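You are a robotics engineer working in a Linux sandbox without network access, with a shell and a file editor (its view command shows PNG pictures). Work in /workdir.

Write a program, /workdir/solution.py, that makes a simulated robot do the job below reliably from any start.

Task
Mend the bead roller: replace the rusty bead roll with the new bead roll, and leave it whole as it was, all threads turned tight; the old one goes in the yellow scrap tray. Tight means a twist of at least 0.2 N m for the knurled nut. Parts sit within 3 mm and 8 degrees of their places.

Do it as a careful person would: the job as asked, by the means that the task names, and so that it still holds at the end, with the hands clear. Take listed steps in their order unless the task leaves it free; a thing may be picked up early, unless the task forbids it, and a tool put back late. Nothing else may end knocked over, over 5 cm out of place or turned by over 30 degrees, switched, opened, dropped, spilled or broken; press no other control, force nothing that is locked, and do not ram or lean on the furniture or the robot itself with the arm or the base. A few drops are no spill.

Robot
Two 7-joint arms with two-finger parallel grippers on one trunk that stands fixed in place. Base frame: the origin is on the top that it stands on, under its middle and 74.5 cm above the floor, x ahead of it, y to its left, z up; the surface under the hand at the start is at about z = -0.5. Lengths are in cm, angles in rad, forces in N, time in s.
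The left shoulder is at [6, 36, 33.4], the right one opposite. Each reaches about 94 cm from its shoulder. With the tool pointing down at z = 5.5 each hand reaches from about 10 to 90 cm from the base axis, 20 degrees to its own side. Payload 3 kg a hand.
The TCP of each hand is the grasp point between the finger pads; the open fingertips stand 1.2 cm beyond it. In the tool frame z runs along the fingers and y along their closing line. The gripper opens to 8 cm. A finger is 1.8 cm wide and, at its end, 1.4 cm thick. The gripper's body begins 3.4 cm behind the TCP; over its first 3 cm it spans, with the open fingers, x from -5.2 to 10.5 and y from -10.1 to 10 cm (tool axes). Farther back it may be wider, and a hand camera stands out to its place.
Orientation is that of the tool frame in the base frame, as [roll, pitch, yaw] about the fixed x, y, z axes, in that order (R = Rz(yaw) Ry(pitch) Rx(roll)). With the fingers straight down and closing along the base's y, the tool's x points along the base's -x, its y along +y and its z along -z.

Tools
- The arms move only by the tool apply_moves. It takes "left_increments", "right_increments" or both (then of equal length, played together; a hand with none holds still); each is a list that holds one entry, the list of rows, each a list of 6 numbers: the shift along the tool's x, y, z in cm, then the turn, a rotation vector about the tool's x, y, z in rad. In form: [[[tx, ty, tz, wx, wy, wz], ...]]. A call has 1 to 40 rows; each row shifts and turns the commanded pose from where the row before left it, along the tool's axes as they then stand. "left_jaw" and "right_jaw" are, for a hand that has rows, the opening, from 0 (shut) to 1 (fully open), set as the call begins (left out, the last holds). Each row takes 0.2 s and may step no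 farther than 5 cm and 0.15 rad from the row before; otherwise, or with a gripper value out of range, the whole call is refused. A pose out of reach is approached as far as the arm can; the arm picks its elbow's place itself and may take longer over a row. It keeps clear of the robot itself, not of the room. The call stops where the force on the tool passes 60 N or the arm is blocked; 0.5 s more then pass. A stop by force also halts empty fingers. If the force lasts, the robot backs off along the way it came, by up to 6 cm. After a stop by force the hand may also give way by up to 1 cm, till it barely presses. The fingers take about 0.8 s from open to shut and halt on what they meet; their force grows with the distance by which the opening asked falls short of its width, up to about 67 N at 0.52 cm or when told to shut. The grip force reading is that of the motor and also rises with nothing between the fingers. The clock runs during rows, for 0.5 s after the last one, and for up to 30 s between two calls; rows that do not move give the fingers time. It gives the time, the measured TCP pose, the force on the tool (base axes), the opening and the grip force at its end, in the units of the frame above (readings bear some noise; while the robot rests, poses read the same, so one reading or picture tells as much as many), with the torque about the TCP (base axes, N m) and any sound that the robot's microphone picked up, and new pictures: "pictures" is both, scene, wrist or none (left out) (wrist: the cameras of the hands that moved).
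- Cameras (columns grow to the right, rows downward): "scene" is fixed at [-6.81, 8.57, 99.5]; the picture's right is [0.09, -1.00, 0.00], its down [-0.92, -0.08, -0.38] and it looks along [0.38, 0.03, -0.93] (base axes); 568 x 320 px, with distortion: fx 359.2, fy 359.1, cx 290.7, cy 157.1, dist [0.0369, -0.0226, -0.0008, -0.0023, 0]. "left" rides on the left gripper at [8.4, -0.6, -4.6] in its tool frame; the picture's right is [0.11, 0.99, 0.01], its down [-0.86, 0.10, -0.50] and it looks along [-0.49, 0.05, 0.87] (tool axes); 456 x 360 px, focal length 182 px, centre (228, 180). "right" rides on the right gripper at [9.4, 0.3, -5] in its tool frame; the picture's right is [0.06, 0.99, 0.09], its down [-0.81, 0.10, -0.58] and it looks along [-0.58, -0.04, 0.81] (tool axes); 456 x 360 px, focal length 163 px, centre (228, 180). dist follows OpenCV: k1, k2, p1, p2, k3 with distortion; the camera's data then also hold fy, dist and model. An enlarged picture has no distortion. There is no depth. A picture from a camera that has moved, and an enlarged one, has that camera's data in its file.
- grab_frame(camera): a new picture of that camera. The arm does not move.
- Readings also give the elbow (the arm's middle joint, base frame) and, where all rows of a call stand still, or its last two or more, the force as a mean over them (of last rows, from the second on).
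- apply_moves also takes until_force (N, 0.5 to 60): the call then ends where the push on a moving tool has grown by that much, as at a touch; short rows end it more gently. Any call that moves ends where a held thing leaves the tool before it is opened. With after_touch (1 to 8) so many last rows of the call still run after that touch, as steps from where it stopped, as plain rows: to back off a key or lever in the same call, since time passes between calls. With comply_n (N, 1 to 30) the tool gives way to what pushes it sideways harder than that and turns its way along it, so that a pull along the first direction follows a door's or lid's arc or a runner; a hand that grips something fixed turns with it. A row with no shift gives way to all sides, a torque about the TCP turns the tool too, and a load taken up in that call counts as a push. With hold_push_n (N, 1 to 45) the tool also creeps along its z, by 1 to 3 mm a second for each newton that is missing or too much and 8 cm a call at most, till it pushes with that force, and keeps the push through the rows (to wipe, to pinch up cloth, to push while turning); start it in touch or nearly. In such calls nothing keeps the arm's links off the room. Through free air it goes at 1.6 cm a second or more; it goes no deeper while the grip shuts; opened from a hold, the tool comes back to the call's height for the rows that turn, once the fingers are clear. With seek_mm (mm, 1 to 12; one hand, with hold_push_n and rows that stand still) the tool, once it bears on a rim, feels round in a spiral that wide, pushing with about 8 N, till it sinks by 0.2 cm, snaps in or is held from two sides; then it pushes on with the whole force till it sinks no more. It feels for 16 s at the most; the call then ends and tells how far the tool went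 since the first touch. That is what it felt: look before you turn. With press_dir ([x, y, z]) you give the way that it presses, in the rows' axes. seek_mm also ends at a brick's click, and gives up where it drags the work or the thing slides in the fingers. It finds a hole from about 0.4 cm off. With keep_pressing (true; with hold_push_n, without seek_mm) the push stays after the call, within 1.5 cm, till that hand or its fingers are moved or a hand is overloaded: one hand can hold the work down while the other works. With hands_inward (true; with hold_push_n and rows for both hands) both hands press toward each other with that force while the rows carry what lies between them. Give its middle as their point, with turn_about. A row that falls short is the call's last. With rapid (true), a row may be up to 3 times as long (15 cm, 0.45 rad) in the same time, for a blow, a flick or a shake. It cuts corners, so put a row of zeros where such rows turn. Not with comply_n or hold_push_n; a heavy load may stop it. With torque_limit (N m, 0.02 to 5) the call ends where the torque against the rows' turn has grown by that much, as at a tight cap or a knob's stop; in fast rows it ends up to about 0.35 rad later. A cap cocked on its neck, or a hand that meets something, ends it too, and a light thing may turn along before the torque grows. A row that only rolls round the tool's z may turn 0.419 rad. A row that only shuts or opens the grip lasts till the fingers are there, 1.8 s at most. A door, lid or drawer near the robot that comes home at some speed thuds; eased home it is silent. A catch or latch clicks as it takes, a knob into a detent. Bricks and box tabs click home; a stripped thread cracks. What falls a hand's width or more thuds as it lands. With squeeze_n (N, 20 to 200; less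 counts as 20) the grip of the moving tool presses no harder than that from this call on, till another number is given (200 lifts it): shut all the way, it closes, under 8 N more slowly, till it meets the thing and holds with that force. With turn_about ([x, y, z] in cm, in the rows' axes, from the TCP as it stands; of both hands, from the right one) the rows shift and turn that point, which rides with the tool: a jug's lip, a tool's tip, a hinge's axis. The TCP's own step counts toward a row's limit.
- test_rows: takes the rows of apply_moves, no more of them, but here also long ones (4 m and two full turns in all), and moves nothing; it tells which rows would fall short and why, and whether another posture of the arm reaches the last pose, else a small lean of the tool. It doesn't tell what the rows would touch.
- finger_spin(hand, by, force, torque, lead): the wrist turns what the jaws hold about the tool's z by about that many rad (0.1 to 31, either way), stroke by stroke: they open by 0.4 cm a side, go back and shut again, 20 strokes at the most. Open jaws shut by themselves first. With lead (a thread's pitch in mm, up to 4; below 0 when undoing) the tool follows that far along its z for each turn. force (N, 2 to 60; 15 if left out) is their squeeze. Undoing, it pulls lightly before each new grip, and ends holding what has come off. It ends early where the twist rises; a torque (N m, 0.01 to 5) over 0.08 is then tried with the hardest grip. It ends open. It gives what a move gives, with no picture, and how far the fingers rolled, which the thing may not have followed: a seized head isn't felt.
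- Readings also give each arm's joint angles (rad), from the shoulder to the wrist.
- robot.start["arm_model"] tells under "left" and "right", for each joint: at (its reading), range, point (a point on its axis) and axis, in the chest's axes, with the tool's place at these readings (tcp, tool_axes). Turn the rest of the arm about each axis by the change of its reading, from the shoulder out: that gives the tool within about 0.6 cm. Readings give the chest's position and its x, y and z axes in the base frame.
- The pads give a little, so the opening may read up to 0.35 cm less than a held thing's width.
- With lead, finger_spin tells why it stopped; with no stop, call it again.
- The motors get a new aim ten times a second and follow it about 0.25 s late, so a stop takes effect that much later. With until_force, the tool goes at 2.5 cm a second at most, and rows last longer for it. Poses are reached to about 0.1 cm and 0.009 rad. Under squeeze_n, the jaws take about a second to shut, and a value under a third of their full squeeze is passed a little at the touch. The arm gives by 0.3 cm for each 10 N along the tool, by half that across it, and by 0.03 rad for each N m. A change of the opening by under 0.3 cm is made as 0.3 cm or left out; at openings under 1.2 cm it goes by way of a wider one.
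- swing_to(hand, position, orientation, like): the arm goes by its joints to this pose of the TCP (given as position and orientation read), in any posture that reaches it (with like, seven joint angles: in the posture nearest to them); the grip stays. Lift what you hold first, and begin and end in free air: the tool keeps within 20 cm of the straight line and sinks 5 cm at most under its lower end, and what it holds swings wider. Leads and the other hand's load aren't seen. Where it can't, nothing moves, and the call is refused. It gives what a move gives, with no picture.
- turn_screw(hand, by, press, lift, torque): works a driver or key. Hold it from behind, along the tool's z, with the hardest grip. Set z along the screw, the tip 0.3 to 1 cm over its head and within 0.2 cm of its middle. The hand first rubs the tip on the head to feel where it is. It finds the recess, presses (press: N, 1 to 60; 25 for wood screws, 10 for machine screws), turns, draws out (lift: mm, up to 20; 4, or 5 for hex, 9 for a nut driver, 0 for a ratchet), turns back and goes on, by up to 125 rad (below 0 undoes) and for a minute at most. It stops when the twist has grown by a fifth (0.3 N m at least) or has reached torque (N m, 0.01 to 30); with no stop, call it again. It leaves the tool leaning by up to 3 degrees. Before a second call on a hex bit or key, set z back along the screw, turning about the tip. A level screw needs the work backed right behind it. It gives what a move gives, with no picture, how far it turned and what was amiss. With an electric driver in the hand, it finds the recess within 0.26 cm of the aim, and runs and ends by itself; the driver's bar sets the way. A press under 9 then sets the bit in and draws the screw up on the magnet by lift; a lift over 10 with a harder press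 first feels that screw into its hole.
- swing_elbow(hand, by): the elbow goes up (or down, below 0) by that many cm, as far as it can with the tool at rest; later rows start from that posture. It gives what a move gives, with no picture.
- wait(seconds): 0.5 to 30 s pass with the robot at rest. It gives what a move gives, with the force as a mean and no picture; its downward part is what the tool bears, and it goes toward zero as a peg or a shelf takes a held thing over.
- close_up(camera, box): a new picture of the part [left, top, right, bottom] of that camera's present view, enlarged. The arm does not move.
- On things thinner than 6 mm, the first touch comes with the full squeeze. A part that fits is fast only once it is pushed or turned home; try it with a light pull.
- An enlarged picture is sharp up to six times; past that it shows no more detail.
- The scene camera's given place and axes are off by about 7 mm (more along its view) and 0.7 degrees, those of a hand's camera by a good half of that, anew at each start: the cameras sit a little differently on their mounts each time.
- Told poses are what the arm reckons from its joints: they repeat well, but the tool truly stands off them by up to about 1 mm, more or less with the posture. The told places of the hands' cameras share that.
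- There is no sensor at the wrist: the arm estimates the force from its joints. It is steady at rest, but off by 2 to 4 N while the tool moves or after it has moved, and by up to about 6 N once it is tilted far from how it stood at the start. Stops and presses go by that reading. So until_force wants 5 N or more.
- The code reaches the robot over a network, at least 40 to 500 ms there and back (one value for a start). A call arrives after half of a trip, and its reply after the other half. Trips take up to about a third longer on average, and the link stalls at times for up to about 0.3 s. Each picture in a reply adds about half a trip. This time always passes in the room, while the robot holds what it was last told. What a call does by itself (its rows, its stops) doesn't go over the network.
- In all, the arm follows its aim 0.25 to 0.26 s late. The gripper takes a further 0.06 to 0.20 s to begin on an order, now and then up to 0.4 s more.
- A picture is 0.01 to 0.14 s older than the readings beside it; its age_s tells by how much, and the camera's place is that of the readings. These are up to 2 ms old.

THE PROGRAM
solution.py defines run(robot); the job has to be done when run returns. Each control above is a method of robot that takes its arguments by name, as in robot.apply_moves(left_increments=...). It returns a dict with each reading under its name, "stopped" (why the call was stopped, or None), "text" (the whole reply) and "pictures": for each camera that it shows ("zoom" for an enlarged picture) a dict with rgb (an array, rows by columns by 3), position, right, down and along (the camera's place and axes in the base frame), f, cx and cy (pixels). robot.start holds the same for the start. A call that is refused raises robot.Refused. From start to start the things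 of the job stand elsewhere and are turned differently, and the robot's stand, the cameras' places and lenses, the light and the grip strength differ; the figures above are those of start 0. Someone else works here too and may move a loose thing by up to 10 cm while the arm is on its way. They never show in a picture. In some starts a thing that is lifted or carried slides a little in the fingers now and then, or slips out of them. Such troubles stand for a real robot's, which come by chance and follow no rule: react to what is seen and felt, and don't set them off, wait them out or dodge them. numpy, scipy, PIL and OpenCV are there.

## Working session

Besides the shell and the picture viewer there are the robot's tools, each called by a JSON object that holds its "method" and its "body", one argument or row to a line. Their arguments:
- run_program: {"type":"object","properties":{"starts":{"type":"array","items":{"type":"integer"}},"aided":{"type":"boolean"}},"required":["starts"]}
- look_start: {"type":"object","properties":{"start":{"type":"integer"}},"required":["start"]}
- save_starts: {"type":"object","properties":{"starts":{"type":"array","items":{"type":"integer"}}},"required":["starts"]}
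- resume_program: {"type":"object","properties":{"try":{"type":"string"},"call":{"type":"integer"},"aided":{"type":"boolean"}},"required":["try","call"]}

Start 0 reads:
clock: 0.0
left_position: [49.53, 27.13, 30.34]
left_orientation: [-3.141, 0.0, 3.14]
left_ft_force: [0.0, 0.0, 0.0]
left_moment: [0.0, -0.01, 0.01]
left_gripper_width: 8.0
left_grasp_force: 0.1
left_joint angles: [0.103, -0.276, 0.094, 2.45, 0.031, 0.967, 0.176]
left_elbow: [5.2, 35.29, 66.01]
right_position: [48.26, -5.18, 39.39]
right_orientation: [3.142, 0.0, 3.142]
right_ft_force: [-0.1, 0.0, 0.0]
right_moment: [-0.01, 0.0, 0.01]
right_gripper_width: 8.0
right_grasp_force: 0.0
right_joint angles: [0.545, -0.113, 0.082, 2.04, 0.009, 1.215, 0.623]
right_elbow: [9.59, -33.01, 65.72]
chest position: [0.01, 0.01, 33.41]
chest axes: [[1.0, 0.0, 0.0], [0.0, 1.0, 0.0], [0.0, 0.0, 1.0]]
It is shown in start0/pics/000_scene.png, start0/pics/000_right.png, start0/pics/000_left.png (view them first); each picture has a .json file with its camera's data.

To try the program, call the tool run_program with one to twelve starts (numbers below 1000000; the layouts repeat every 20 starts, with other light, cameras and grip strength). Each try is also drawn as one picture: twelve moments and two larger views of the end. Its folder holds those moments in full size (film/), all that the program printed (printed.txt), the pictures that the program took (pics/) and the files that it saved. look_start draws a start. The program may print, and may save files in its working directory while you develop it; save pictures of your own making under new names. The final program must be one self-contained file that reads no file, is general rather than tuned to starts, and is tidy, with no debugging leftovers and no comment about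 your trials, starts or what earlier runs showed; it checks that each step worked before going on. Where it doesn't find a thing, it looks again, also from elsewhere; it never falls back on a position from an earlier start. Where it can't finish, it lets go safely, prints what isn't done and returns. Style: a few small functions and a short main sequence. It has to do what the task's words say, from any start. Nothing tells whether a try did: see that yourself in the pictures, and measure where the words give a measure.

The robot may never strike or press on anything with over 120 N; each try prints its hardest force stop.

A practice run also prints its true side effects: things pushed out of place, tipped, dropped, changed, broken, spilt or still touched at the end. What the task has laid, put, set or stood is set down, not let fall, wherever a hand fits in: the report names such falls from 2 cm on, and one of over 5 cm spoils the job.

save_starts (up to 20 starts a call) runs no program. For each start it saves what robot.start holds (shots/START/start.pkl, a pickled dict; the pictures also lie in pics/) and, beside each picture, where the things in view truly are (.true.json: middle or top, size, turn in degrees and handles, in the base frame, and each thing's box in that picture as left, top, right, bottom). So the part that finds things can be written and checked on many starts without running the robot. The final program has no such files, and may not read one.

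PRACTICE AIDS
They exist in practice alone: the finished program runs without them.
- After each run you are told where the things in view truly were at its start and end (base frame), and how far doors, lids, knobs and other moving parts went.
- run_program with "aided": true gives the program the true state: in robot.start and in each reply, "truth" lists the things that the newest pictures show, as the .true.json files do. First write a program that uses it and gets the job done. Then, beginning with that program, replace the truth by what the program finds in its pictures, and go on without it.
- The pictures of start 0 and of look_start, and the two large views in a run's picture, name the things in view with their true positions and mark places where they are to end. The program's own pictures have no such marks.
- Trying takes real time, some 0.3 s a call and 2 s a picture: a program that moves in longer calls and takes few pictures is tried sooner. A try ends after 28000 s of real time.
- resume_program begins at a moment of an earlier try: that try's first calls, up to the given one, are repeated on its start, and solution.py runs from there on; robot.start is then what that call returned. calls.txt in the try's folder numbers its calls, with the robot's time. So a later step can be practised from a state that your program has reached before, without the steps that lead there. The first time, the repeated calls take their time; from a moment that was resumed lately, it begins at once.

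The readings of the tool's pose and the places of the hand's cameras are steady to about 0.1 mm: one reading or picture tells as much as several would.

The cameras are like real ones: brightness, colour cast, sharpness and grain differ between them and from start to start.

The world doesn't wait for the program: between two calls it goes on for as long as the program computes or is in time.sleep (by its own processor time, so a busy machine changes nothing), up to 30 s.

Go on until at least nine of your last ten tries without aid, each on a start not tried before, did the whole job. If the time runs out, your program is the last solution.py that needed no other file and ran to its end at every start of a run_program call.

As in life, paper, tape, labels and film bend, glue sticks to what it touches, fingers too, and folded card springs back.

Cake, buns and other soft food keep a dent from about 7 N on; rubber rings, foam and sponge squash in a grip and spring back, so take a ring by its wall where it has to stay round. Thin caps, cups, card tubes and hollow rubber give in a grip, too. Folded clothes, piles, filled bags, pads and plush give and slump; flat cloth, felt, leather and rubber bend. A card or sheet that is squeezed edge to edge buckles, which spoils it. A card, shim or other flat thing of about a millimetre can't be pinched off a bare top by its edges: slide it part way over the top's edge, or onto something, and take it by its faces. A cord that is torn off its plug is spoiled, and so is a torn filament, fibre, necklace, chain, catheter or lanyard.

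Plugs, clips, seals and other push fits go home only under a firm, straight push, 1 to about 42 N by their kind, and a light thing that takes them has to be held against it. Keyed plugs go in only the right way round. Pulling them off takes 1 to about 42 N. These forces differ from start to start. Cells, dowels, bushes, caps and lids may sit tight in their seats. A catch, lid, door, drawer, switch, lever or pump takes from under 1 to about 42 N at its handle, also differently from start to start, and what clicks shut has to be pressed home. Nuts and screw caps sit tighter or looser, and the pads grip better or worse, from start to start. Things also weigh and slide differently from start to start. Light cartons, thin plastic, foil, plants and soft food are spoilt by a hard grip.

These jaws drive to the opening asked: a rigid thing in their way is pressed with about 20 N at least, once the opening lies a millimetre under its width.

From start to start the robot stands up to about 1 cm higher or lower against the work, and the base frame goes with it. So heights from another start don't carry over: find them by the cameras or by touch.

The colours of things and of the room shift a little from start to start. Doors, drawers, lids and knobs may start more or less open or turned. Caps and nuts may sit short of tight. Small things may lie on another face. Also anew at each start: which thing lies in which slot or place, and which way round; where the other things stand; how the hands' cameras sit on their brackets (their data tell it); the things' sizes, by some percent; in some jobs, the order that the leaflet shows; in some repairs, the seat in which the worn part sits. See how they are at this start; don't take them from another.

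```bash
cd /workdir; ls -laR . | head -50; cat start0/pics/*.json; nproc; python3 -c "import cv2, scipy, numpy; print(cv2.__version__, scipy.__version__, numpy.__version__)"
```

```text
.:
total 16
drwxr-xr-x  4 agent agent 4096 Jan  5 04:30 .
drwxr-xr-x 22 root  root  4096 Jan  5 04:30 ..
drwxr-xr-x  2 agent agent 4096 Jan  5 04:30 pics
drwxr-xr-x  3 agent agent 4096 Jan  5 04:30 start0

./pics:
total 8
drwxr-xr-x 2 agent agent 4096 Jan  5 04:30 .
drwxr-xr-x 4 agent agent 4096 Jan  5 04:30 ..

./start0:
total 12
drwxr-xr-x 3 agent agent 4096 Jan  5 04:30 .
drwxr-xr-x 4 agent agent 4096 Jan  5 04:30 ..
drwxr-xr-x 2 agent agent 4096 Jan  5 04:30 pics

./start0/pics:
total 740
drwxr-xr-x 2 agent agent   4096 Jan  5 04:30 .
drwxr-xr-x 3 agent agent   4096 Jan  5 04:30 ..
-rw-r--r-- 1 agent agent    194 Jan  1  1970 000_left.json
-rw-r--r-- 1 agent agent 207741 Jan  1  1970 000_left.png
-rw-r--r-- 1 agent agent    196 Jan  1  1970 000_right.json
-rw-r--r-- 1 agent agent 237265 Jan  1  1970 000_right.png
-rw-r--r-- 1 agent agent    270 Jan  1  1970 000_scene.json
-rw-r--r-- 1 agent agent 289943 Jan  1  1970 000_scene.png
{"position": [41.3, 26.56, 34.89], "right": [-0.1082, 0.9942, -0.008], "down": [0.8627, 0.0978, 0.4963], "along": [0.4941, 0.0468, -0.8682], "f": 182.4, "cx": 228.0, "cy": 180.0, "age_s": 0.037}{"position": [38.87, -4.94, 44.47], "right": [-0.0557, 0.9943, -0.0911], "down": [0.8126, 0.0982, 0.5745], "along": [0.5802, -0.0421, -0.8134], "f": 162.8, "cx": 228.0, "cy": 180.0, "age_s": 0.05}{"position": [-6.81, 8.57, 99.5], "right": [0.0897, -0.996, 0.0], "down": [-0.9216, -0.083, -0.3791], "along": [0.3775, 0.034, -0.9254], "f": 359.2, "cx": 290.7, "cy": 157.1, "fy": 359.1, "dist": [0.0369, -0.0226, -0.0008, -0.0023, 0], "model": "radial", "age_s": 0.068}2
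4.12.0 1.16.1 2.3.5
```

View /workdir/start0/pics/000_scene.png

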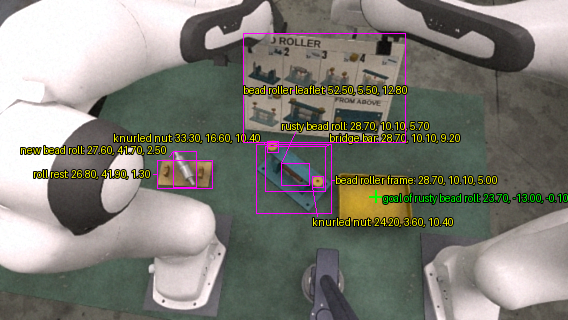

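View /workdir/start0/pics/000_right.png

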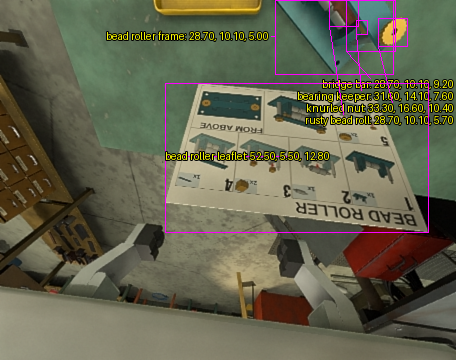

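View /workdir/start0/pics/000_left.png

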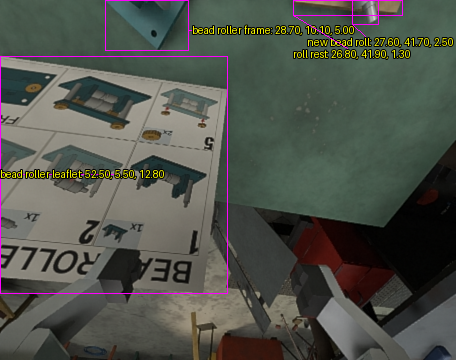

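{"method": "save_starts", "body": {
  "starts": [0,1,2,3,4,5,6,7,8,9,10,11,12,13,14,15,16,17,18,19]
}}

```text
shots/0: start.pkl, pics/000_scene.true.json, pics/000_right.true.json, pics/000_left.true.json
shots/1: start.pkl, pics/000_scene.true.json, pics/000_right.true.json, pics/000_left.true.json
shots/2: start.pkl, pics/000_scene.true.json, pics/000_right.true.json, pics/000_left.true.json
shots/3: start.pkl, pics/000_scene.true.json, pics/000_right.true.json, pics/000_left.true.json
shots/4: start.pkl, pics/000_scene.true.json, pics/000_right.true.json, pics/000_left.true.json
shots/5: start.pkl, pics/000_scene.true.json, pics/000_right.true.json, pics/000_left.true.json
shots/6: start.pkl, pics/000_scene.true.json, pics/000_right.true.json, pics/000_left.true.json
shots/7: start.pkl, pics/000_scene.true.json, pics/000_right.true.json, pics/000_left.true.json
shots/8: start.pkl, pics/000_scene.true.json, pics/000_right.true.json, pics/000_left.true.json
shots/9: start.pkl, pics/000_scene.true.json, pics/000_right.true.json, pics/000_left.true.json
shots/10: start.pkl, pics/000_scene.true.json, pics/000_right.true.json, pics/000_left.true.json
shots/11: start.pkl, pics/000_scene.true.json, pics/000_right.true.json, pics/000_left.true.json
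shots/12: start.pkl, pics/000_scene.true.json, pics/000_right.true.json, pics/000_left.true.json
shots/13: start.pkl, pics/000_scene.true.json, pics/000_right.true.json, pics/000_left.true.json
shots/14: start.pkl, pics/000_scene.true.json, pics/000_right.true.json, pics/000_left.true.json
shots/15: start.pkl, pics/000_scene.true.json, pics/000_right.true.json, pics/000_left.true.json
shots/16: start.pkl, pics/000_scene.true.json, pics/000_right.true.json, pics/000_left.true.json
shots/17: start.pkl, pics/000_scene.true.json, pics/000_right.true.json, pics/000_left.true.json
shots/18: start.pkl, pics/000_scene.true.json, pics/000_right.true.json, pics/000_left.true.json
shots/19: start.pkl, pics/000_scene.true.json, pics/000_right.true.json, pics/000_left.true.json
```

```bash
cd /workdir; ls -R shots/0; cat shots/0/pics/000_scene.true.json; echo; cat shots/0/pics/000_right.true.json; echo; python3 -c "
import pickle
d=pickle.load(open('shots/0/start.pkl','rb'))
for k,v in d.items():
    if k=='pictures':
        for c,p in v.items(): print(c,{a:(b if a!='rgb' else (b.shape,b.dtype)) for a,b in p.items()})
    else: print(k,repr(v))
"
```

```text
shots/0:
pics
start.pkl

shots/0/pics:
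000_left.json
000_left.png
000_left.true.json
000_right.json
000_right.png
000_right.true.json
000_scene.json
000_scene.png
000_scene.true.json
{"time_s": 0.0, "things": [{"name": "bead roller frame", "centre": [28.7, 10.1, 5.0], "size": [19.7, 10.8, 10.9], "yaw": -125.0, "tilt": 0, "foot_top_z": [-0.5, 10.4], "box": [256, 144, 331, 213]}, {"name": "new bead roll", "centre": [27.6, 41.7, 2.5], "size": [11.8, 3.6, 3.6], "yaw": 37.0, "tilt": 12, "foot_top_z": [0.0, 5.0], "box": [173, 151, 196, 187]}, {"name": "bridge bar", "centre": [28.7, 10.1, 9.2], "size": [18.9, 3.0, 0.8], "yaw": -125.0, "tilt": 0, "foot_top_z": [8.8, 9.6], "box": [265, 146, 325, 191]}, {"name": "bearing keeper", "centre": [31.6, 14.1, 7.6], "size": [2.1, 2.8, 2.4], "yaw": -125.0, "tilt": 0, "foot_top_z": [6.4, 8.8]}, {"name": "knurled nut", "centre": [33.3, 16.6, 10.4], "size": [3.0, 2.8, 1.4], "yaw": -103.0, "tilt": 0, "foot_top_z": [9.8, 11.1], "box": [267, 141, 278, 152]}, {"name": "knurled nut", "centre": [24.2, 3.6, 10.4], "size": [3.0, 2.8, 1.4], "yaw": -163.0, "tilt": 0, "foot_top_z": [9.7, 11.1], "box": [312, 176, 323, 187]}, {"name": "rusty bead roll", "centre": [28.7, 10.1, 5.7], "size": [11.8, 3.6, 3.6], "yaw": -125.0, "tilt": 0, "foot_top_z": [3.9, 7.6], "box": [281, 163, 309, 185]}, {"name": "yellow scrap tray", "top": [23.7, -13.0, -0.1], "size": [18.6, 12.5], "yaw": -87.0}, {"name": "bead roller leaflet", "centre": [52.5, 5.5, 12.8], "size": [42.0, 19.3, 26.5], "yaw": -91.0, "tilt": 0, "foot_top_z": [-0.5, 26.1], "box": [243, 33, 405, 142]}, {"name": "roll rest", "centre": [26.8, 41.9, 1.3], "size": [14.8, 7.9, 3.5], "yaw": -88.0, "tilt": 0, "foot_top_z": [-0.5, 3.1], "box": [157, 160, 212, 188]}]}
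{"time_s": 0.0, "things": [{"name": "bead roller frame", "centre": [28.7, 10.1, 5.0], "size": [19.7, 10.8, 10.9], "yaw": -125.0, "tilt": 0, "foot_top_z": [-0.5, 10.4], "box": [275, 0, 393, 74]}, {"name": "new bead roll", "centre": [27.6, 41.7, 2.5], "size": [11.8, 3.6, 3.6], "yaw": 37.0, "tilt": 12, "foot_top_z": [0.0, 5.0]}, {"name": "bridge bar", "centre": [28.7, 10.1, 9.2], "size": [18.9, 3.0, 0.8], "yaw": -125.0, "tilt": 0, "foot_top_z": [8.8, 9.6], "box": [346, 0, 395, 51]}, {"name": "bearing keeper", "centre": [31.6, 14.1, 7.6], "size": [2.1, 2.8, 2.4], "yaw": -125.0, "tilt": 0, "foot_top_z": [6.4, 8.8], "box": [356, 20, 367, 34]}, {"name": "knurled nut", "centre": [33.3, 16.6, 10.4], "size": [3.0, 2.8, 1.4], "yaw": -103.0, "tilt": 0, "foot_top_z": [9.8, 11.1], "box": [378, 18, 407, 46]}, {"name": "knurled nut", "centre": [24.2, 3.6, 10.4], "size": [3.0, 2.8, 1.4], "yaw": -163.0, "tilt": 0, "foot_top_z": [9.7, 11.1]}, {"name": "rusty bead roll", "centre": [28.7, 10.1, 5.7], "size": [11.8, 3.6, 3.6], "yaw": -125.0, "tilt": 0, "foot_top_z": [3.9, 7.6], "box": [329, 0, 358, 26]}, {"name": "yellow scrap tray", "top": [23.7, -13.0, -0.1], "size": [18.6, 12.5], "yaw": -87.0}, {"name": "bead roller leaflet", "centre": [52.5, 5.5, 12.8], "size": [42.0, 19.3, 26.5], "yaw": -91.0, "tilt": 0, "foot_top_z": [-0.5, 26.1], "box": [165, 83, 428, 232]}, {"name": "roll rest", "centre": [26.8, 41.9, 1.3], "size": [14.8, 7.9, 3.5], "yaw": -88.0, "tilt": 0, "foot_top_z": [-0.5, 3.1]}]}
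stopped None
text 'clock: 0.0\nleft_position: [49.53, 27.13, 30.34]\nleft_orientation: [-3.141, 0.0, 3.14]\nleft_ft_force: [0.0, 0.0, 0.0]\nleft_moment: [0.0, -0.01, 0.01]\nleft_gripper_width: 8.0\nleft_grasp_force: 0.1\nleft_joint angles: [0.103, -0.276, 0.094, 2.45, 0.031, 0.967, 0.176]\nleft_elbow: [5.2, 35.29, 66.01]\nright_position: [48.26, -5.18, 39.39]\nright_orientation: [3.142, 0.0, 3.142]\nright_ft_force: [-0.1, 0.0, 0.0]\nright_moment: [-0.01, 0.0, 0.01]\nright_gripper_width: 8.0\nright_grasp_force: 0.0\nright_joint angles: [0.545, -0.113, 0.082, 2.04, 0.009, 1.215, 0.623]\nright_elbow: [9.59, -33.01, 65.72]\nchest position: [0.01, 0.01, 33.41]\nchest axes: [[1.0, 0.0, 0.0], [0.0, 1.0, 0.0], [0.0, 0.0, 1.0]]'
clock 0.0
left_position [49.53, 27.13, 30.34]
left_orientation [-3.141, 0.0, 3.14]
left_ft_force [0.0, 0.0, 0.0]
left_moment [0.0, -0.01, 0.01]
left_gripper_width 8.0
left_grasp_force 0.1
left_joint angles [0.103, -0.276, 0.094, 2.45, 0.031, 0.967, 0.176]
left_elbow [5.2, 35.29, 66.01]
right_position [48.26, -5.18, 39.39]
right_orientation [3.142, 0.0, 3.142]
right_ft_force [-0.1, 0.0, 0.0]
right_moment [-0.01, 0.0, 0.01]
right_gripper_width 8.0
right_grasp_force 0.0
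right_joint angles [0.545, -0.113, 0.082, 2.04, 0.009, 1.215, 0.623]
right_elbow [9.59, -33.01, 65.72]
chest position [0.01, 0.01, 33.41]
chest axes [[1.0, 0.0, 0.0], [0.0, 1.0, 0.0], [0.0, 0.0, 1.0]]
scene {'position': array([-6.81,  8.57, 99.5 ]), 'right': array([ 0.0897, -0.996 ,  0.    ]), 'down': array([-0.9216, -0.083 , -0.3791]), 'along': array([ 0.3775,  0.034 , -0.9254]), 'f': 359.2, 'cx': 290.7, 'cy': 157.1, 'fy': 359.1, 'dist': array([ 0.0369, -0.0226, -0.0008, -0.0023,  0.    ]), 'model': 'radial', 'age_s': 0.068, 'rgb': ((320, 568, 3), dtype('uint8'))}
right {'position': array([38.87, -4.94, 44.47]), 'right': array([-0.0557,  0.9943, -0.0911]), 'down': array([0.8126, 0.0982, 0.5745]), 'along': array([ 0.5802, -0.0421, -0.8134]), 'f': 162.8, 'cx': 228.0, 'cy': 180.0, 'age_s': 0.05, 'rgb': ((360, 456, 3), dtype('uint8'))}
left {'position': array([41.3 , 26.56, 34.89]), 'right': array([-0.1082,  0.9942, -0.008 ]), 'down': array([0.8627, 0.0978, 0.4963]), 'along': array([ 0.4941,  0.0468, -0.8682]), 'f': 182.4, 'cx': 228.0, 'cy': 180.0, 'age_s': 0.037, 'rgb': ((360, 456, 3), dtype('uint8'))}
arm_model {'left': {'at': [0.10315, -0.27646, 0.0946, 2.44974, 0.03072, 0.96726, 0.17558], 'range': [[-2.86234, 2.86234], [-1.72788, 1.72788], [-2.86234, 2.86234], [0.10472, 3.03687], [-2.86234, 2.86234], [-0.57596, 3.12414], [-3.64774, 2.07694]], 'point': [[6.0, 36.0, 0.0], [6.0, 36.0, 0.0], [-2.58, 36.89, 30.4], [5.2, 35.3, 32.65], [40.89, 28.68, 17.64], [40.89, 28.68, 17.64], [49.55, 27.14, 6.94]], 'axis': [[0.0, 0.0, -1.0], [0.103, 0.9947, 0.0], [0.2715, -0.0281, -0.962], [0.1929, 0.9809, 0.0258], [-0.8106, 0.1445, 0.5676], [0.1758, 0.9844, 0.0004], [-0.0001, -0.0004, 1.0]], 'slides': [False, False, False, False, False, False, False], 'tcp': [49.55, 27.14, -3.06], 'tool_axes':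 [[-1.0, 0.0011, -0.0001], [0.0011, 1.0, 0.0004], [0.0001, 0.0004, -1.0]]}, 'right': {'at': [0.54489, -0.11362, 0.08168, 2.03994, 0.0096, 1.2144, 0.62308], 'range': [[-2.86234, 2.86234], [-1.72788, 1.72788], [-2.86234, 2.86234], [0.10472, 3.03687], [-2.86234, 2.86234], [-0.57596, 3.12414], [-3.64774, 2.07694]], 'point': [[6.0, -36.0, 0.0], [6.0, -36.0, 0.0], [2.94, -37.86, 31.4], [9.57, -33.05, 32.33], [41.1, -10.31, 26.68], [41.1, -10.31, 26.68], [48.25, -5.18, 15.99]], 'axis': [[0.0, 0.0, 1.0], [-0.5184, 0.8552, 0.0], [-0.0969, -0.0588, 0.9936], [-0.586, 0.8102, -0.0093], [0.7614, 0.5467, -0.3484], [-0.5834, 0.8122, -0.0003], [0.0005, 0.0, -1.0]], 'slides': [False, False, False, False, False, False, False], 'tcp': [48.26, -5.18, 5.99], 'tool_axes': [[-1.0, 0.0002, -0.0005], [0.0002, 1.0, 0.0], [0.0005, 0.0, -1.0]]}}
```

```bash
cd /workdir; python3 -c "
import json,glob
for s in range(20):
    seen={}
    for f in sorted(glob.glob(f'shots/{s}/pics/*.true.json')):
        j=json.load(open(f))
        it=j if isinstance(j,list) else j.get('things',j)
        for t in it:
            k=json.dumps({a:b for a,b in t.items() if a!='box'})
            seen[k]=1
    print('---',s)
    for k in sorted(seen): print(k)
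" | cut -c1-220 | head -150
python3 -c "
import pickle,numpy as np
from PIL import Image
ims=[pickle.load(open(f'shots/{s}/start.pkl','rb'))['pictures']['scene']['rgb'] for s in range(20)]
print([i.shape for i in ims])
Image.fromarray(np.vstack([np.hstack(ims[i*3:i*3+3]) for i in range(4)])).save('/tmp/a.png')
Image.fromarray(np.vstack([np.hstack((ims+ims)[i*3:i*3+3]) for i in range(4,7)])).save('/tmp/b.png')
"
```

```text
--- 0
{"name": "bead roller frame", "centre": [28.7, 10.1, 5.0], "size": [19.7, 10.8, 10.9], "yaw": -125.0, "tilt": 0, "foot_top_z": [-0.5, 10.4]}
{"name": "bead roller leaflet", "centre": [52.5, 5.5, 12.8], "size": [42.0, 19.3, 26.5], "yaw": -91.0, "tilt": 0, "foot_top_z": [-0.5, 26.1]}
{"name": "bearing keeper", "centre": [31.6, 14.1, 7.6], "size": [2.1, 2.8, 2.4], "yaw": -125.0, "tilt": 0, "foot_top_z": [6.4, 8.8]}
{"name": "bridge bar", "centre": [28.7, 10.1, 9.2], "size": [18.9, 3.0, 0.8], "yaw": -125.0, "tilt": 0, "foot_top_z": [8.8, 9.6]}
{"name": "knurled nut", "centre": [24.2, 3.6, 10.4], "size": [3.0, 2.8, 1.4], "yaw": -163.0, "tilt": 0, "foot_top_z": [9.7, 11.1]}
{"name": "knurled nut", "centre": [33.3, 16.6, 10.4], "size": [3.0, 2.8, 1.4], "yaw": -103.0, "tilt": 0, "foot_top_z": [9.8, 11.1]}
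{"name": "new bead roll", "centre": [27.6, 41.7, 2.5], "size": [11.8, 3.6, 3.6], "yaw": 37.0, "tilt": 12, "foot_top_z": [0.0, 5.0]}
{"name": "roll rest", "centre": [26.8, 41.9, 1.3], "size": [14.8, 7.9, 3.5], "yaw": -88.0, "tilt": 0, "foot_top_z": [-0.5, 3.1]}
{"name": "rusty bead roll", "centre": [28.7, 10.1, 5.7], "size": [11.8, 3.6, 3.6], "yaw": -125.0, "tilt": 0, "foot_top_z": [3.9, 7.6]}
{"name": "yellow scrap tray", "top": [23.7, -13.0, -0.1], "size": [18.6, 12.5], "yaw": -87.0}
--- 1
{"name": "bead roller frame", "centre": [22.5, 11.0, 5.3], "size": [20.0, 11.0, 11.0], "yaw": -125.0, "tilt": 0, "foot_top_z": [-0.2, 10.8]}
{"name": "bead roller leaflet", "centre": [51.7, 9.4, 13.1], "size": [42.0, 19.3, 26.5], "yaw": -92.0, "tilt": 0, "foot_top_z": [-0.2, 26.3]}
{"name": "bearing keeper", "centre": [19.7, 6.9, 8.0], "size": [2.1, 2.8, 2.4], "yaw": -125.0, "tilt": 0, "foot_top_z": [6.8, 9.2]}
{"name": "bearing keeper", "centre": [25.4, 15.1, 8.0], "size": [2.1, 2.8, 2.4], "yaw": -125.0, "tilt": 0, "foot_top_z": [6.8, 9.2]}
{"name": "bridge bar", "centre": [22.5, 11.0, 9.6], "size": [19.2, 3.0, 0.8], "yaw": -125.0, "tilt": 0, "foot_top_z": [9.2, 10.0]}
{"name": "knurled nut", "centre": [18.0, 4.4, 10.9], "size": [3.0, 2.9, 1.4], "yaw": -111.0, "tilt": 0, "foot_top_z": [10.2, 11.6]}
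{"name": "knurled nut", "centre": [27.1, 17.6, 10.9], "size": [3.0, 2.9, 1.4], "yaw": -169.0, "tilt": 0, "foot_top_z": [10.2, 11.6]}
{"name": "new bead roll", "centre": [32.1, 36.6, 2.8], "size": [12.0, 3.7, 3.7], "yaw": 157.0, "tilt": 12, "foot_top_z": [0.2, 5.4]}
{"name": "roll rest", "centre": [32.9, 38.7, 1.6], "size": [15.0, 8.0, 3.6], "yaw": -96.0, "tilt": 0, "foot_top_z": [-0.2, 3.4]}
{"name": "rusty bead roll", "centre": [22.5, 11.0, 6.1], "size": [12.0, 3.7, 3.7], "yaw": -125.0, "tilt": 0, "foot_top_z": [4.3, 8.0]}
{"name": "yellow scrap tray", "top": [22.3, -15.7, 0.2], "size": [17.7, 11.7], "yaw": -111.0}
--- 2
{"name": "bead roller frame", "centre": [21.3, 1.1, 5.2], "size": [19.1, 10.5, 10.5], "yaw": -82.0, "tilt": 0, "foot_top_z": [0.0, 10.5]}
{"name": "bead roller leaflet", "centre": [51.5, 12.4, 13.2], "size": [42.0, 19.3, 26.5], "yaw": -85.0, "tilt": 0, "foot_top_z": [0.0, 26.5]}
{"name": "bridge bar", "centre": [21.3, 1.1, 9.3], "size": [18.3, 2.9, 0.8], "yaw": -82.0, "tilt": 0, "foot_top_z": [8.9, 9.7]}
{"name": "knurled nut", "centre": [20.2, 8.6, 10.5], "size": [2.9, 2.7, 1.3], "yaw": 79.0, "tilt": 0, "foot_top_z": [9.9, 11.2]}
{"name": "knurled nut", "centre": [22.4, -6.5, 10.4], "size": [2.9, 2.7, 1.3], "yaw": 39.0, "tilt": 0, "foot_top_z": [9.7, 11.1]}
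{"name": "new bead roll", "centre": [23.5, 33.4, 2.8], "size": [11.4, 3.5, 3.5], "yaw": -167.0, "tilt": 11, "foot_top_z": [0.7, 4.9]}
{"name": "rusty bead roll", "centre": [21.3, 1.1, 6.0], "size": [11.4, 3.5, 3.5], "yaw": -82.0, "tilt": 0, "foot_top_z": [4.2, 7.7]}
{"name": "scrap tray", "centre": [28.1, -27.1, 1.4], "size": [19.8, 12.1, 2.8], "yaw": -112.0, "tilt": 0, "foot_top_z": [0.0, 2.8]}
{"name": "yellow scrap tray", "top": [28.1, -27.1, 0.3], "size": [18.6, 11.0], "yaw": -112.0}
--- 3
{"name": "bead roller frame", "centre": [28.9, 21.4, 4.7], "size": [19.6, 10.8, 10.8], "yaw": -115.0, "tilt": 0, "foot_top_z": [-0.7, 10.1]}
{"name": "bead roller leaflet", "centre": [56.7, 19.9, 12.5], "size": [42.0, 19.3, 26.5], "yaw": -92.0, "tilt": 0, "foot_top_z": [-0.7, 25.8]}
{"name": "bearing keeper", "centre": [26.8, 16.9, 7.3], "size": [2.1, 2.7, 2.4], "yaw": -115.0, "tilt": 0, "foot_top_z": [6.1, 8.5]}
{"name": "bearing keeper", "centre": [30.9, 25.8, 7.3], "size": [2.1, 2.7, 2.4], "yaw": -115.0, "tilt": 0, "foot_top_z": [6.1, 8.5]}
{"name": "bridge bar", "centre": [28.9, 21.4, 8.9], "size": [18.8, 2.9, 0.8], "yaw": -115.0, "tilt": 0, "foot_top_z": [8.5, 9.3]}
{"name": "knurled nut", "centre": [25.6, 14.3, 10.0], "size": [2.9, 2.8, 1.4], "yaw": -115.0, "tilt": 0, "foot_top_z": [9.3, 10.7]}
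{"name": "knurled nut", "centre": [32.2, 28.5, 10.0], "size": [2.9, 2.8, 1.4], "yaw": -115.0, "tilt": 0, "foot_top_z": [9.3, 10.7]}
{"name": "new bead roll", "centre": [28.5, 47.1, 2.2], "size": [11.7, 3.6, 3.6], "yaw": 152.0, "tilt": 12, "foot_top_z": [-0.3, 4.7]}
{"name": "roll rest", "centre": [27.7, 45.9, 1.0], "size": [14.7, 7.8, 3.5], "yaw": -93.0, "tilt": 0, "foot_top_z": [-0.7, 2.8]}
{"name": "rusty bead roll", "centre": [28.9, 21.4, 5.4], "size": [11.7, 3.6, 3.6], "yaw": -115.0, "tilt": 0, "foot_top_z": [3.6, 7.2]}
{"name": "yellow scrap tray", "top": [33.1, -11.4, -0.3], "size": [18.4, 11.2], "yaw": -88.0}
--- 4
{"name": "bead roller frame", "centre": [27.5, 10.3, 5.3], "size": [19.4, 10.7, 10.7], "yaw": -90.0, "tilt": 0, "foot_top_z": [0.0, 10.7]}
{"name": "bead roller leaflet", "centre": [52.9, 17.2, 13.2], "size": [42.0, 19.3, 26.5], "yaw": -91.0, "tilt": 0, "foot_top_z": [0.0, 26.5]}
{"name": "bearing keeper", "centre": [27.5, 15.2, 7.9], "size": [2.1, 2.7, 2.4], "yaw": -90.0, "tilt": 0, "foot_top_z": [6.7, 9.1]}
{"name": "bearing keeper", "centre": [27.6, 5.5, 7.9], "size": [2.1, 2.7, 2.4], "yaw": -90.0, "tilt": 0, "foot_top_z": [6.7, 9.1]}
{"name": "bridge bar", "centre": [27.5, 10.3, 9.5], "size": [18.6, 2.9, 0.8], "yaw": -90.0, "tilt": 0, "foot_top_z": [9.1, 9.9]}
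{"name": "knurled nut", "centre": [27.5, 18.1, 10.8], "size": [2.9, 2.8, 1.4], "yaw": -39.0, "tilt": 0, "foot_top_z": [10.1, 11.5]}
{"name": "knurled nut", "centre": [27.6, 2.6, 10.7], "size": [2.9, 2.8, 1.4], "yaw": 41.0, "tilt": 0, "foot_top_z": [10.1, 11.4]}
{"name": "new bead roll", "centre": [28.1, 37.6, 2.9], "size": [11.6, 3.6, 3.6], "yaw": -138.0, "tilt": 11, "foot_top_z": [0.8, 5.0]}
{"name": "rusty bead roll", "centre": [27.5, 10.3, 6.1], "size": [11.6, 3.6, 3.6], "yaw": -90.0, "tilt": 0, "foot_top_z": [4.3, 7.9]}
{"name": "yellow scrap tray", "top": [27.6, -16.2, 0.3], "size": [18.9, 12.2], "yaw": -70.0}
--- 5
{"name": "bead roller frame", "centre": [23.1, 11.1, 4.9], "size": [18.7, 10.3, 10.3], "yaw": -70.0, "tilt": 0, "foot_top_z": [-0.3, 10.1]}
{"name": "bead roller leaflet", "centre": [61.7, 14.3, 13.0], "size": [42.0, 19.3, 26.5], "yaw": -94.0, "tilt": 0, "foot_top_z": [-0.3, 26.3]}
{"name": "bearing keeper", "centre": [24.8, 6.7, 7.4], "size": [2.0, 2.6, 2.3], "yaw": -70.0, "tilt": 0, "foot_top_z": [6.2, 8.5]}
{"name": "bridge bar", "centre": [23.1, 11.1, 9.0], "size": [18.0, 2.8, 0.7], "yaw": -70.0, "tilt": 0, "foot_top_z": [8.6, 9.3]}
{"name": "knurled nut", "centre": [20.5, 18.1, 10.2], "size": [2.8, 2.7, 1.3], "yaw": 173.0, "tilt": 0, "foot_top_z": [9.5, 10.8]}
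{"name": "knurled nut", "centre": [25.7, 4.1, 10.1], "size": [2.8, 2.7, 1.3], "yaw": 88.0, "tilt": 0, "foot_top_z": [9.5, 10.8]}
{"name": "new bead roll", "centre": [32.5, 39.7, 2.6], "size": [11.2, 3.5, 3.5], "yaw": -172.0, "tilt": 11, "foot_top_z": [0.5, 4.6]}
{"name": "roll rest", "centre": [34.4, 39.9, 1.4], "size": [14.1, 7.5, 3.4], "yaw": -66.0, "tilt": 0, "foot_top_z": [-0.3, 3.1]}
{"name": "rusty bead roll", "centre": [23.1, 11.1, 5.6], "size": [11.2, 3.5, 3.5], "yaw": -70.0, "tilt": 0, "foot_top_z": [3.9, 7.4]}
{"name": "scrap tray", "centre": [33.5, -14.1, 1.3], "size": [20.5, 13.8, 3.1], "yaw": -93.0, "tilt": 0, "foot_top_z": [-0.3, 2.8]}
{"name": "yellow scrap tray", "top": [33.5, -14.1, 0.1], "size": [19.2, 12.5], "yaw": -93.0}
--- 6
{"name": "bead roller frame", "centre": [35.9, 1.4, 4.8], "size": [19.3, 10.6, 10.6], "yaw": -98.0, "tilt": 0, "foot_top_z": [-0.5, 10.1]}
{"name": "bead roller leaflet", "centre": [57.6, 1.4, 12.7], "size": [42.0, 19.3, 26.5], "yaw": -95.0, "tilt": 0, "foot_top_z": [-0.5, 26.0]}
{"name": "bearing keeper", "centre": [35.3, -3.4, 7.4], "size": [2.1, 2.7, 2.4], "yaw": -98.0, "tilt": 0, "foot_top_z": [6.2, 8.5]}
{"name": "bearing keeper", "centre": [36.5, 6.2, 7.4], "size": [2.1, 2.7, 2.4], "yaw": -98.0, "tilt": 0, "foot_top_z": [6.2, 8.5]}
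{"name": "bridge bar", "centre": [35.9, 1.4, 9.0], "size": [18.5, 2.9, 0.8], "yaw": -98.0, "tilt": 0, "foot_top_z": [8.6, 9.3]}
{"name": "knurled nut", "centre": [34.9, -6.2, 10.0], "size": [2.9, 2.7, 1.3], "yaw": -98.0, "tilt": 0, "foot_top_z": [9.3, 10.7]}
{"name": "knurled nut", "centre": [36.9, 9.1, 10.0], "size": [2.9, 2.7, 1.3], "yaw": -98.0, "tilt": 0, "foot_top_z": [9.3, 10.7]}
{"name": "new bead roll", "centre": [35.0, 27.8, 2.4], "size": [11.6, 3.6, 3.6], "yaw": 17.0, "tilt": 11, "foot_top_z": [0.3, 4.5]}
{"name": "roll rest", "centre": [35.5, 26.8, 1.2], "size": [14.4, 7.7, 3.5], "yaw": -118.0, "tilt": 0, "foot_top_z": [-0.5, 3.0]}
{"name": "rusty bead roll", "centre": [35.9, 1.4, 5.6], "size": [11.6, 3.6, 3.6], "yaw": -98.0, "tilt": 0, "foot_top_z": [3.8, 7.3]}
{"name": "scrap tray", "centre": [32.0, -24.5, 1.0], "size": [20.2, 12.8, 3.0], "yaw": -106.0, "tilt": 0, "foot_top_z": [-0.5, 2.5]}
{"name": "yellow scrap tray", "top": [32.0, -24.5, -0.1], "size": [18.9, 11.6], "yaw": -106.0}
--- 7
{"name": "bead roller frame", "centre": [26.4, 15.1, 5.2], "size": [19.0, 10.4, 10.5], "yaw": -75.0, "tilt": 0, "foot_top_z": [-0.1, 10.4]}
{"name": "bead roller leaflet", "centre": [49.1, 11.8, 13.2], "size": [42.0, 19.3, 26.5], "yaw": -96.0, "tilt": 0, "foot_top_z": [-0.1, 26.4]}
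{"name": "bearing keeper", "centre": [25.1, 19.7, 7.7], "size": [2.0, 2.7, 2.3], "yaw": -75.0, "tilt": 0, "foot_top_z": [6.5, 8.8]}
{"name": "bearing keeper", "centre": [27.6, 10.5, 7.7], "size": [2.0, 2.7, 2.3], "yaw": -75.0, "tilt": 0, "foot_top_z": [6.5, 8.8]}
{"name": "bridge bar", "centre": [26.4, 15.1, 9.3], "size": [18.2, 2.8, 0.8], "yaw": -75.0, "tilt": 0, "foot_top_z": [8.9, 9.6]}
{"name": "knurled nut", "centre": [24.4, 22.4, 10.4], "size": [2.8, 2.7, 1.3], "yaw": 170.0, "tilt": 0, "foot_top_z": [9.7, 11.0]}
{"name": "knurled nut", "centre": [28.3, 7.8, 10.5], "size": [2.8, 2.7, 1.3], "yaw": 177.0, "tilt": 0, "foot_top_z": [9.8, 11.2]}
{"name": "new bead roll", "centre": [25.9, 40.6, 2.8], "size": [11.4, 3.5, 3.5], "yaw": -161.0, "tilt": 11, "foot_top_z": [0.7, 4.8]}
{"name": "roll rest", "centre": [25.3, 42.3, 1.6], "size": [14.2, 7.6, 3.4], "yaw": -89.0, "tilt": 0, "foot_top_z": [-0.1, 3.3]}
{"name": "rusty bead roll", "centre": [26.4, 15.1, 5.9], "size": [11.4, 3.5, 3.5], "yaw": -75.0, "tilt": 0, "foot_top_z": [4.1, 7.7]}
--- 8
{"name": "bead roller frame", "centre": [23.2, 11.6, 5.0], "size": [19.4, 10.7, 10.7], "yaw": -159.0, "tilt": 0, "foot_top_z": [-0.3, 10.4]}
{"name": "bead roller leaflet", "centre": [52.9, 8.8, 13.0], "size": [42.0, 19.3, 26.5], "yaw": -85.0, "tilt": 0, "foot_top_z": [-0.3, 26.2]}
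{"name": "bridge bar", "centre": [23.2, 11.6, 9.2], "size": [18.6, 2.9, 0.8], "yaw": -159.0, "tilt": 0, "foot_top_z": [8.8, 9.6]}
{"name": "knurled nut", "centre": [15.9, 8.8, 10.5], "size": [2.9, 2.8, 1.4], "yaw": 3.0, "tilt": 0, "foot_top_z": [9.8, 11.2]}
{"name": "knurled nut", "centre": [30.4, 14.4, 10.5], "size": [2.9, 2.8, 1.4], "yaw": -30.0, "tilt": 0, "foot_top_z": [9.8, 11.1]}
{"name": "new bead roll", "centre": [25.7, 43.4, 2.6], "size": [11.6, 3.6, 3.6], "yaw": -156.0, "tilt": 11, "foot_top_z": [0.5, 4.7]}
{"name": "yellow scrap tray", "top": [31.7, -12.9, 0.1], "size": [18.8, 11.7], "yaw": -89.0}
--- 9
{"name": "bead roller frame", "centre": [37.5, 18.6, 5.2], "size": [19.9, 10.9, 11.0], "yaw": -76.0, "tilt": 0, "foot_top_z": [-0.3, 10.7]}
{"name": "bead roller leaflet", "centre": [59.2, 10.1, 13.0], "size": [42.0, 19.3, 26.5], "yaw": -91.0, "tilt": 0, "foot_top_z": [-0.3, 26.2]}
{"name": "bearing keeper", "centre": [36.3, 23.4, 7.8], "size": [2.1, 2.8, 2.4], "yaw": -76.0, "tilt": 0, "foot_top_z": [6.6, 9.0]}
{"name": "bearing keeper", "centre": [38.8, 13.8, 7.8], "size": [2.1, 2.8, 2.4], "yaw": -76.0, "tilt": 0, "foot_top_z": [6.6, 9.0]}
{"name": "bridge bar", "centre": [37.5, 18.6, 9.5], "size": [19.1, 3.0, 0.8], "yaw": -76.0, "tilt": 0, "foot_top_z": [9.1, 9.9]}
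{"name": "knurled nut", "centre": [35.6, 26.3, 10.6], "size": [3.0, 2.8, 1.4], "yaw": -76.0, "tilt": 0, "foot_top_z": [9.9, 11.2]}
{"name": "knurled nut", "centre": [39.5, 10.9, 10.6], "size": [3.0, 2.8, 1.4], "yaw": 177.0, "tilt": 0, "foot_top_z": [9.9, 11.3]}
{"name": "new bead roll", "centre": [32.0, 41.4, 2.7], "size": [11.9, 3.7, 3.7], "yaw": 21.0, "tilt": 11, "foot_top_z": [0.5, 4.8]}
{"name": "roll rest", "centre": [32.0, 41.4, 1.5], "size": [14.9, 7.9, 3.6], "yaw": -123.0, "tilt": 0, "foot_top_z": [-0.3, 3.3]}
{"name": "rusty bead roll", "centre": [37.5, 18.6, 5.9], "size": [11.9, 3.7, 3.7], "yaw": -76.0, "tilt": 0, "foot_top_z": [4.1, 7.8]}
--- 10
{"name": "bead roller frame", "centre": [33.5, 10.3, 5.0], "size": [18.5, 10.2, 10.2], "yaw": -133.0, "tilt": 0, "foot_top_z": [-0.1, 10.2]}
{"name": "bead roller leaflet", "centre": [58.8, 16.8, 13.2], "size": [42.0, 19.3, 26.5], "yaw": -90.0, "tilt": 0, "foot_top_z": [-0.1, 26.5]}
{"name": "bearing keeper", "centre": [30.3, 6.9, 7.5], "size": [2.0, 2.6, 2.3], "yaw": -133.0, "tilt": 0, "foot_top_z": [6.4, 8.6]}
{"name": "bearing keeper", "centre": [36.7, 13.6, 7.5], "size": [2.0, 2.6, 2.3], "yaw": -133.0, "tilt": 0, "foot_top_z": [6.4, 8.6]}
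{"name": "bridge bar", "centre": [33.5, 10.3, 9.0], "size": [17.8, 2.8, 0.7], "yaw": -133.0, "tilt": 0, "foot_top_z": [8.7, 9.4]}
{"name": "knurled nut", "centre": [28.4, 4.9, 10.1], "size": [2.8, 2.6, 1.3], "yaw": -133.0, "tilt": 0, "foot_top_z": [9.4, 10.7]}
{"name": "knurled nut", "centre": [38.6, 15.6, 10.1], "size": [2.8, 2.6, 1.3], "yaw": -133.0, "tilt": 0, "foot_top_z": [9.4, 10.7]}
{"name": "new bead roll", "centre": [39.7, 44.8, 2.7], "size": [11.1, 3.4, 3.4], "yaw": 154.0, "tilt": 11, "foot_top_z": [0.7, 4.7]}
{"name": "roll rest", "centre": [38.0, 46.1, 1.6], "size": [13.9, 7.4, 3.3], "yaw": -76.0, "tilt": 0, "foot_top_z": [-0.1, 3.3]}
{"name": "rusty bead roll", "centre": [33.5, 10.3, 5.8], "size": [11.1, 3.4, 3.4], "yaw": -133.0, "tilt": 0, "foot_top_z": [4.1, 7.5]}
{"name": "yellow scrap tray", "top": [24.6, -18.5, 0.3], "size": [18.0, 12.5], "yaw": -99.0}
--- 11
{"name": "bead roller frame", "centre": [19.0, 18.1, 4.9], "size": [19.0, 10.5, 10.5], "yaw": -96.0, "tilt": 0, "foot_top_z": [-0.4, 10.1]}
{"name": "bead roller leaflet", "centre": [58.0, 9.8, 12.9], "size": [42.0, 19.3, 26.5], "yaw": -93.0, "tilt": 0, "foot_top_z": [-0.4, 26.2]}
{"name": "bearing keeper", "centre": [18.5, 13.4, 7.4], "size": [2.0, 2.7, 2.3], "yaw": -96.0, "tilt": 0, "foot_top_z": [6.2, 8.6]}
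{"name": "bridge bar", "centre": [19.0, 18.1, 9.0], "size": [18.3, 2.9, 0.8], "yaw": -96.0, "tilt": 0, "foot_top_z": [8.6, 9.4]}
{"name": "knurled nut", "centre": [18.2, 10.5, 10.2], "size": [2.9, 2.7, 1.3], "yaw": -82.0, "tilt": 0, "foot_top_z": [9.5, 10.8]}
{"name": "knurled nut", "centre": [19.8, 25.7, 10.0], "size": [2.9, 2.7, 1.3], "yaw": -96.0, "tilt": 0, "foot_top_z": [9.4, 10.7]}
{"name": "new bead roll", "centre": [27.3, 42.0, 2.5], "size": [11.4, 3.5, 3.5], "yaw": -164.0, "tilt": 11, "foot_top_z": [0.4, 4.6]}
{"name": "roll rest", "centre": [29.0, 41.6, 1.3], "size": [14.3, 7.6, 3.4], "yaw": -129.0, "tilt": 0, "foot_top_z": [-0.4, 3.1]}
{"name": "rusty bead roll", "centre": [19.0, 18.1, 5.6], "size": [11.4, 3.5, 3.5], "yaw": -96.0, "tilt": 0, "foot_top_z": [3.9, 7.4]}
{"name": "shop rag", "centre": [56.0, 89.0, 16.7], "corners": [[58.1, 96.7, 15.9], [48.4, 93.9, 16.3], [51.7, 76.9, 16.1], [67.7, 86.3, 16.2]], "top_z": 19.0, "own_corners": [[51.1, 95.7, 15.8], [58.1, 96.7, 15.9], [68.1
{"name": "yellow scrap tray", "top": [27.2, -17.2, 0.0], "size": [17.1, 11.7], "yaw": -97.0}
--- 12
{"name": "bead roller frame", "centre": [35.7, -2.0, 5.1], "size": [18.6, 10.2, 10.3], "yaw": -86.0, "tilt": 0, "foot_top_z": [0.0, 10.2]}
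{"name": "bead roller leaflet", "centre": [61.6, -0.9, 13.2], "size": [42.0, 19.3, 26.5], "yaw": -94.0, "tilt": 0, "foot_top_z": [0.0, 26.5]}
{"name": "bearing keeper", "centre": [35.4, 2.6, 7.6], "size": [2.0, 2.6, 2.3], "yaw": -86.0, "tilt": 0, "foot_top_z": [6.4, 8.7]}
{"name": "bearing keeper", "centre": [36.0, -6.6, 7.6], "size": [2.0, 2.6, 2.3], "yaw": -86.0, "tilt": 0, "foot_top_z": [6.4, 8.7]}
{"name": "bridge bar", "centre": [35.7, -2.0, 9.1], "size": [17.9, 2.8, 0.7], "yaw": -86.0, "tilt": 0, "foot_top_z": [8.7, 9.5]}
{"name": "knurled nut", "centre": [35.2, 5.4, 10.1], "size": [2.8, 2.7, 1.3], "yaw": -86.0, "tilt": 0, "foot_top_z": [9.5, 10.8]}
{"name": "knurled nut", "centre": [36.2, -9.4, 10.3], "size": [2.8, 2.7, 1.3], "yaw": -56.0, "tilt": 0, "foot_top_z": [9.6, 10.9]}
{"name": "new bead roll", "centre": [35.4, 38.4, 2.8], "size": [11.2, 3.4, 3.4], "yaw": -59.0, "tilt": 11, "foot_top_z": [0.7, 4.8]}
{"name": "rusty bead roll", "centre": [35.7, -2.0, 5.8], "size": [11.2, 3.4, 3.4], "yaw": -86.0, "tilt": 0, "foot_top_z": [4.1, 7.5]}
{"name": "scrap tray", "centre": [33.2, -23.9, 1.5], "size": [18.9, 14.0, 3.2], "yaw": -84.0, "tilt": 0, "foot_top_z": [0.0, 3.1]}
--- 13
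{"name": "bead roller frame", "centre": [34.1, 8.2, 4.5], "size": [19.0, 10.5, 10.5], "yaw": -111.0, "tilt": 0, "foot_top_z": [-0.8, 9.7]}
{"name": "bead roller leaflet", "centre": [58.4, 20.9, 12.5], "size": [42.0, 19.3, 26.5], "yaw": -92.0, "tilt": 0, "foot_top_z": [-0.8, 25.7]}
{"name": "bearing keeper", "centre": [32.5, 3.7, 7.0], "size": [2.0, 2.7, 2.3], "yaw": -111.0, "tilt": 0, "foot_top_z": [5.8, 8.2]}
[(320, 568, 3), (320, 568, 3), (320, 568, 3), (320, 568, 3), (320, 568, 3), (320, 568, 3), (320, 568, 3), (320, 568, 3), (320, 568, 3), (320, 568, 3), (320, 568, 3), (320, 568, 3), (320, 568, 3), (320, 568, 3), (320, 568, 3), (320, 568, 3), (320, 568, 3), (320, 568, 3), (320, 568, 3), (320, 568, 3)]Exception ignored on flushing sys.stdout:
BrokenPipeError: [Errno 32] Broken pipe
```

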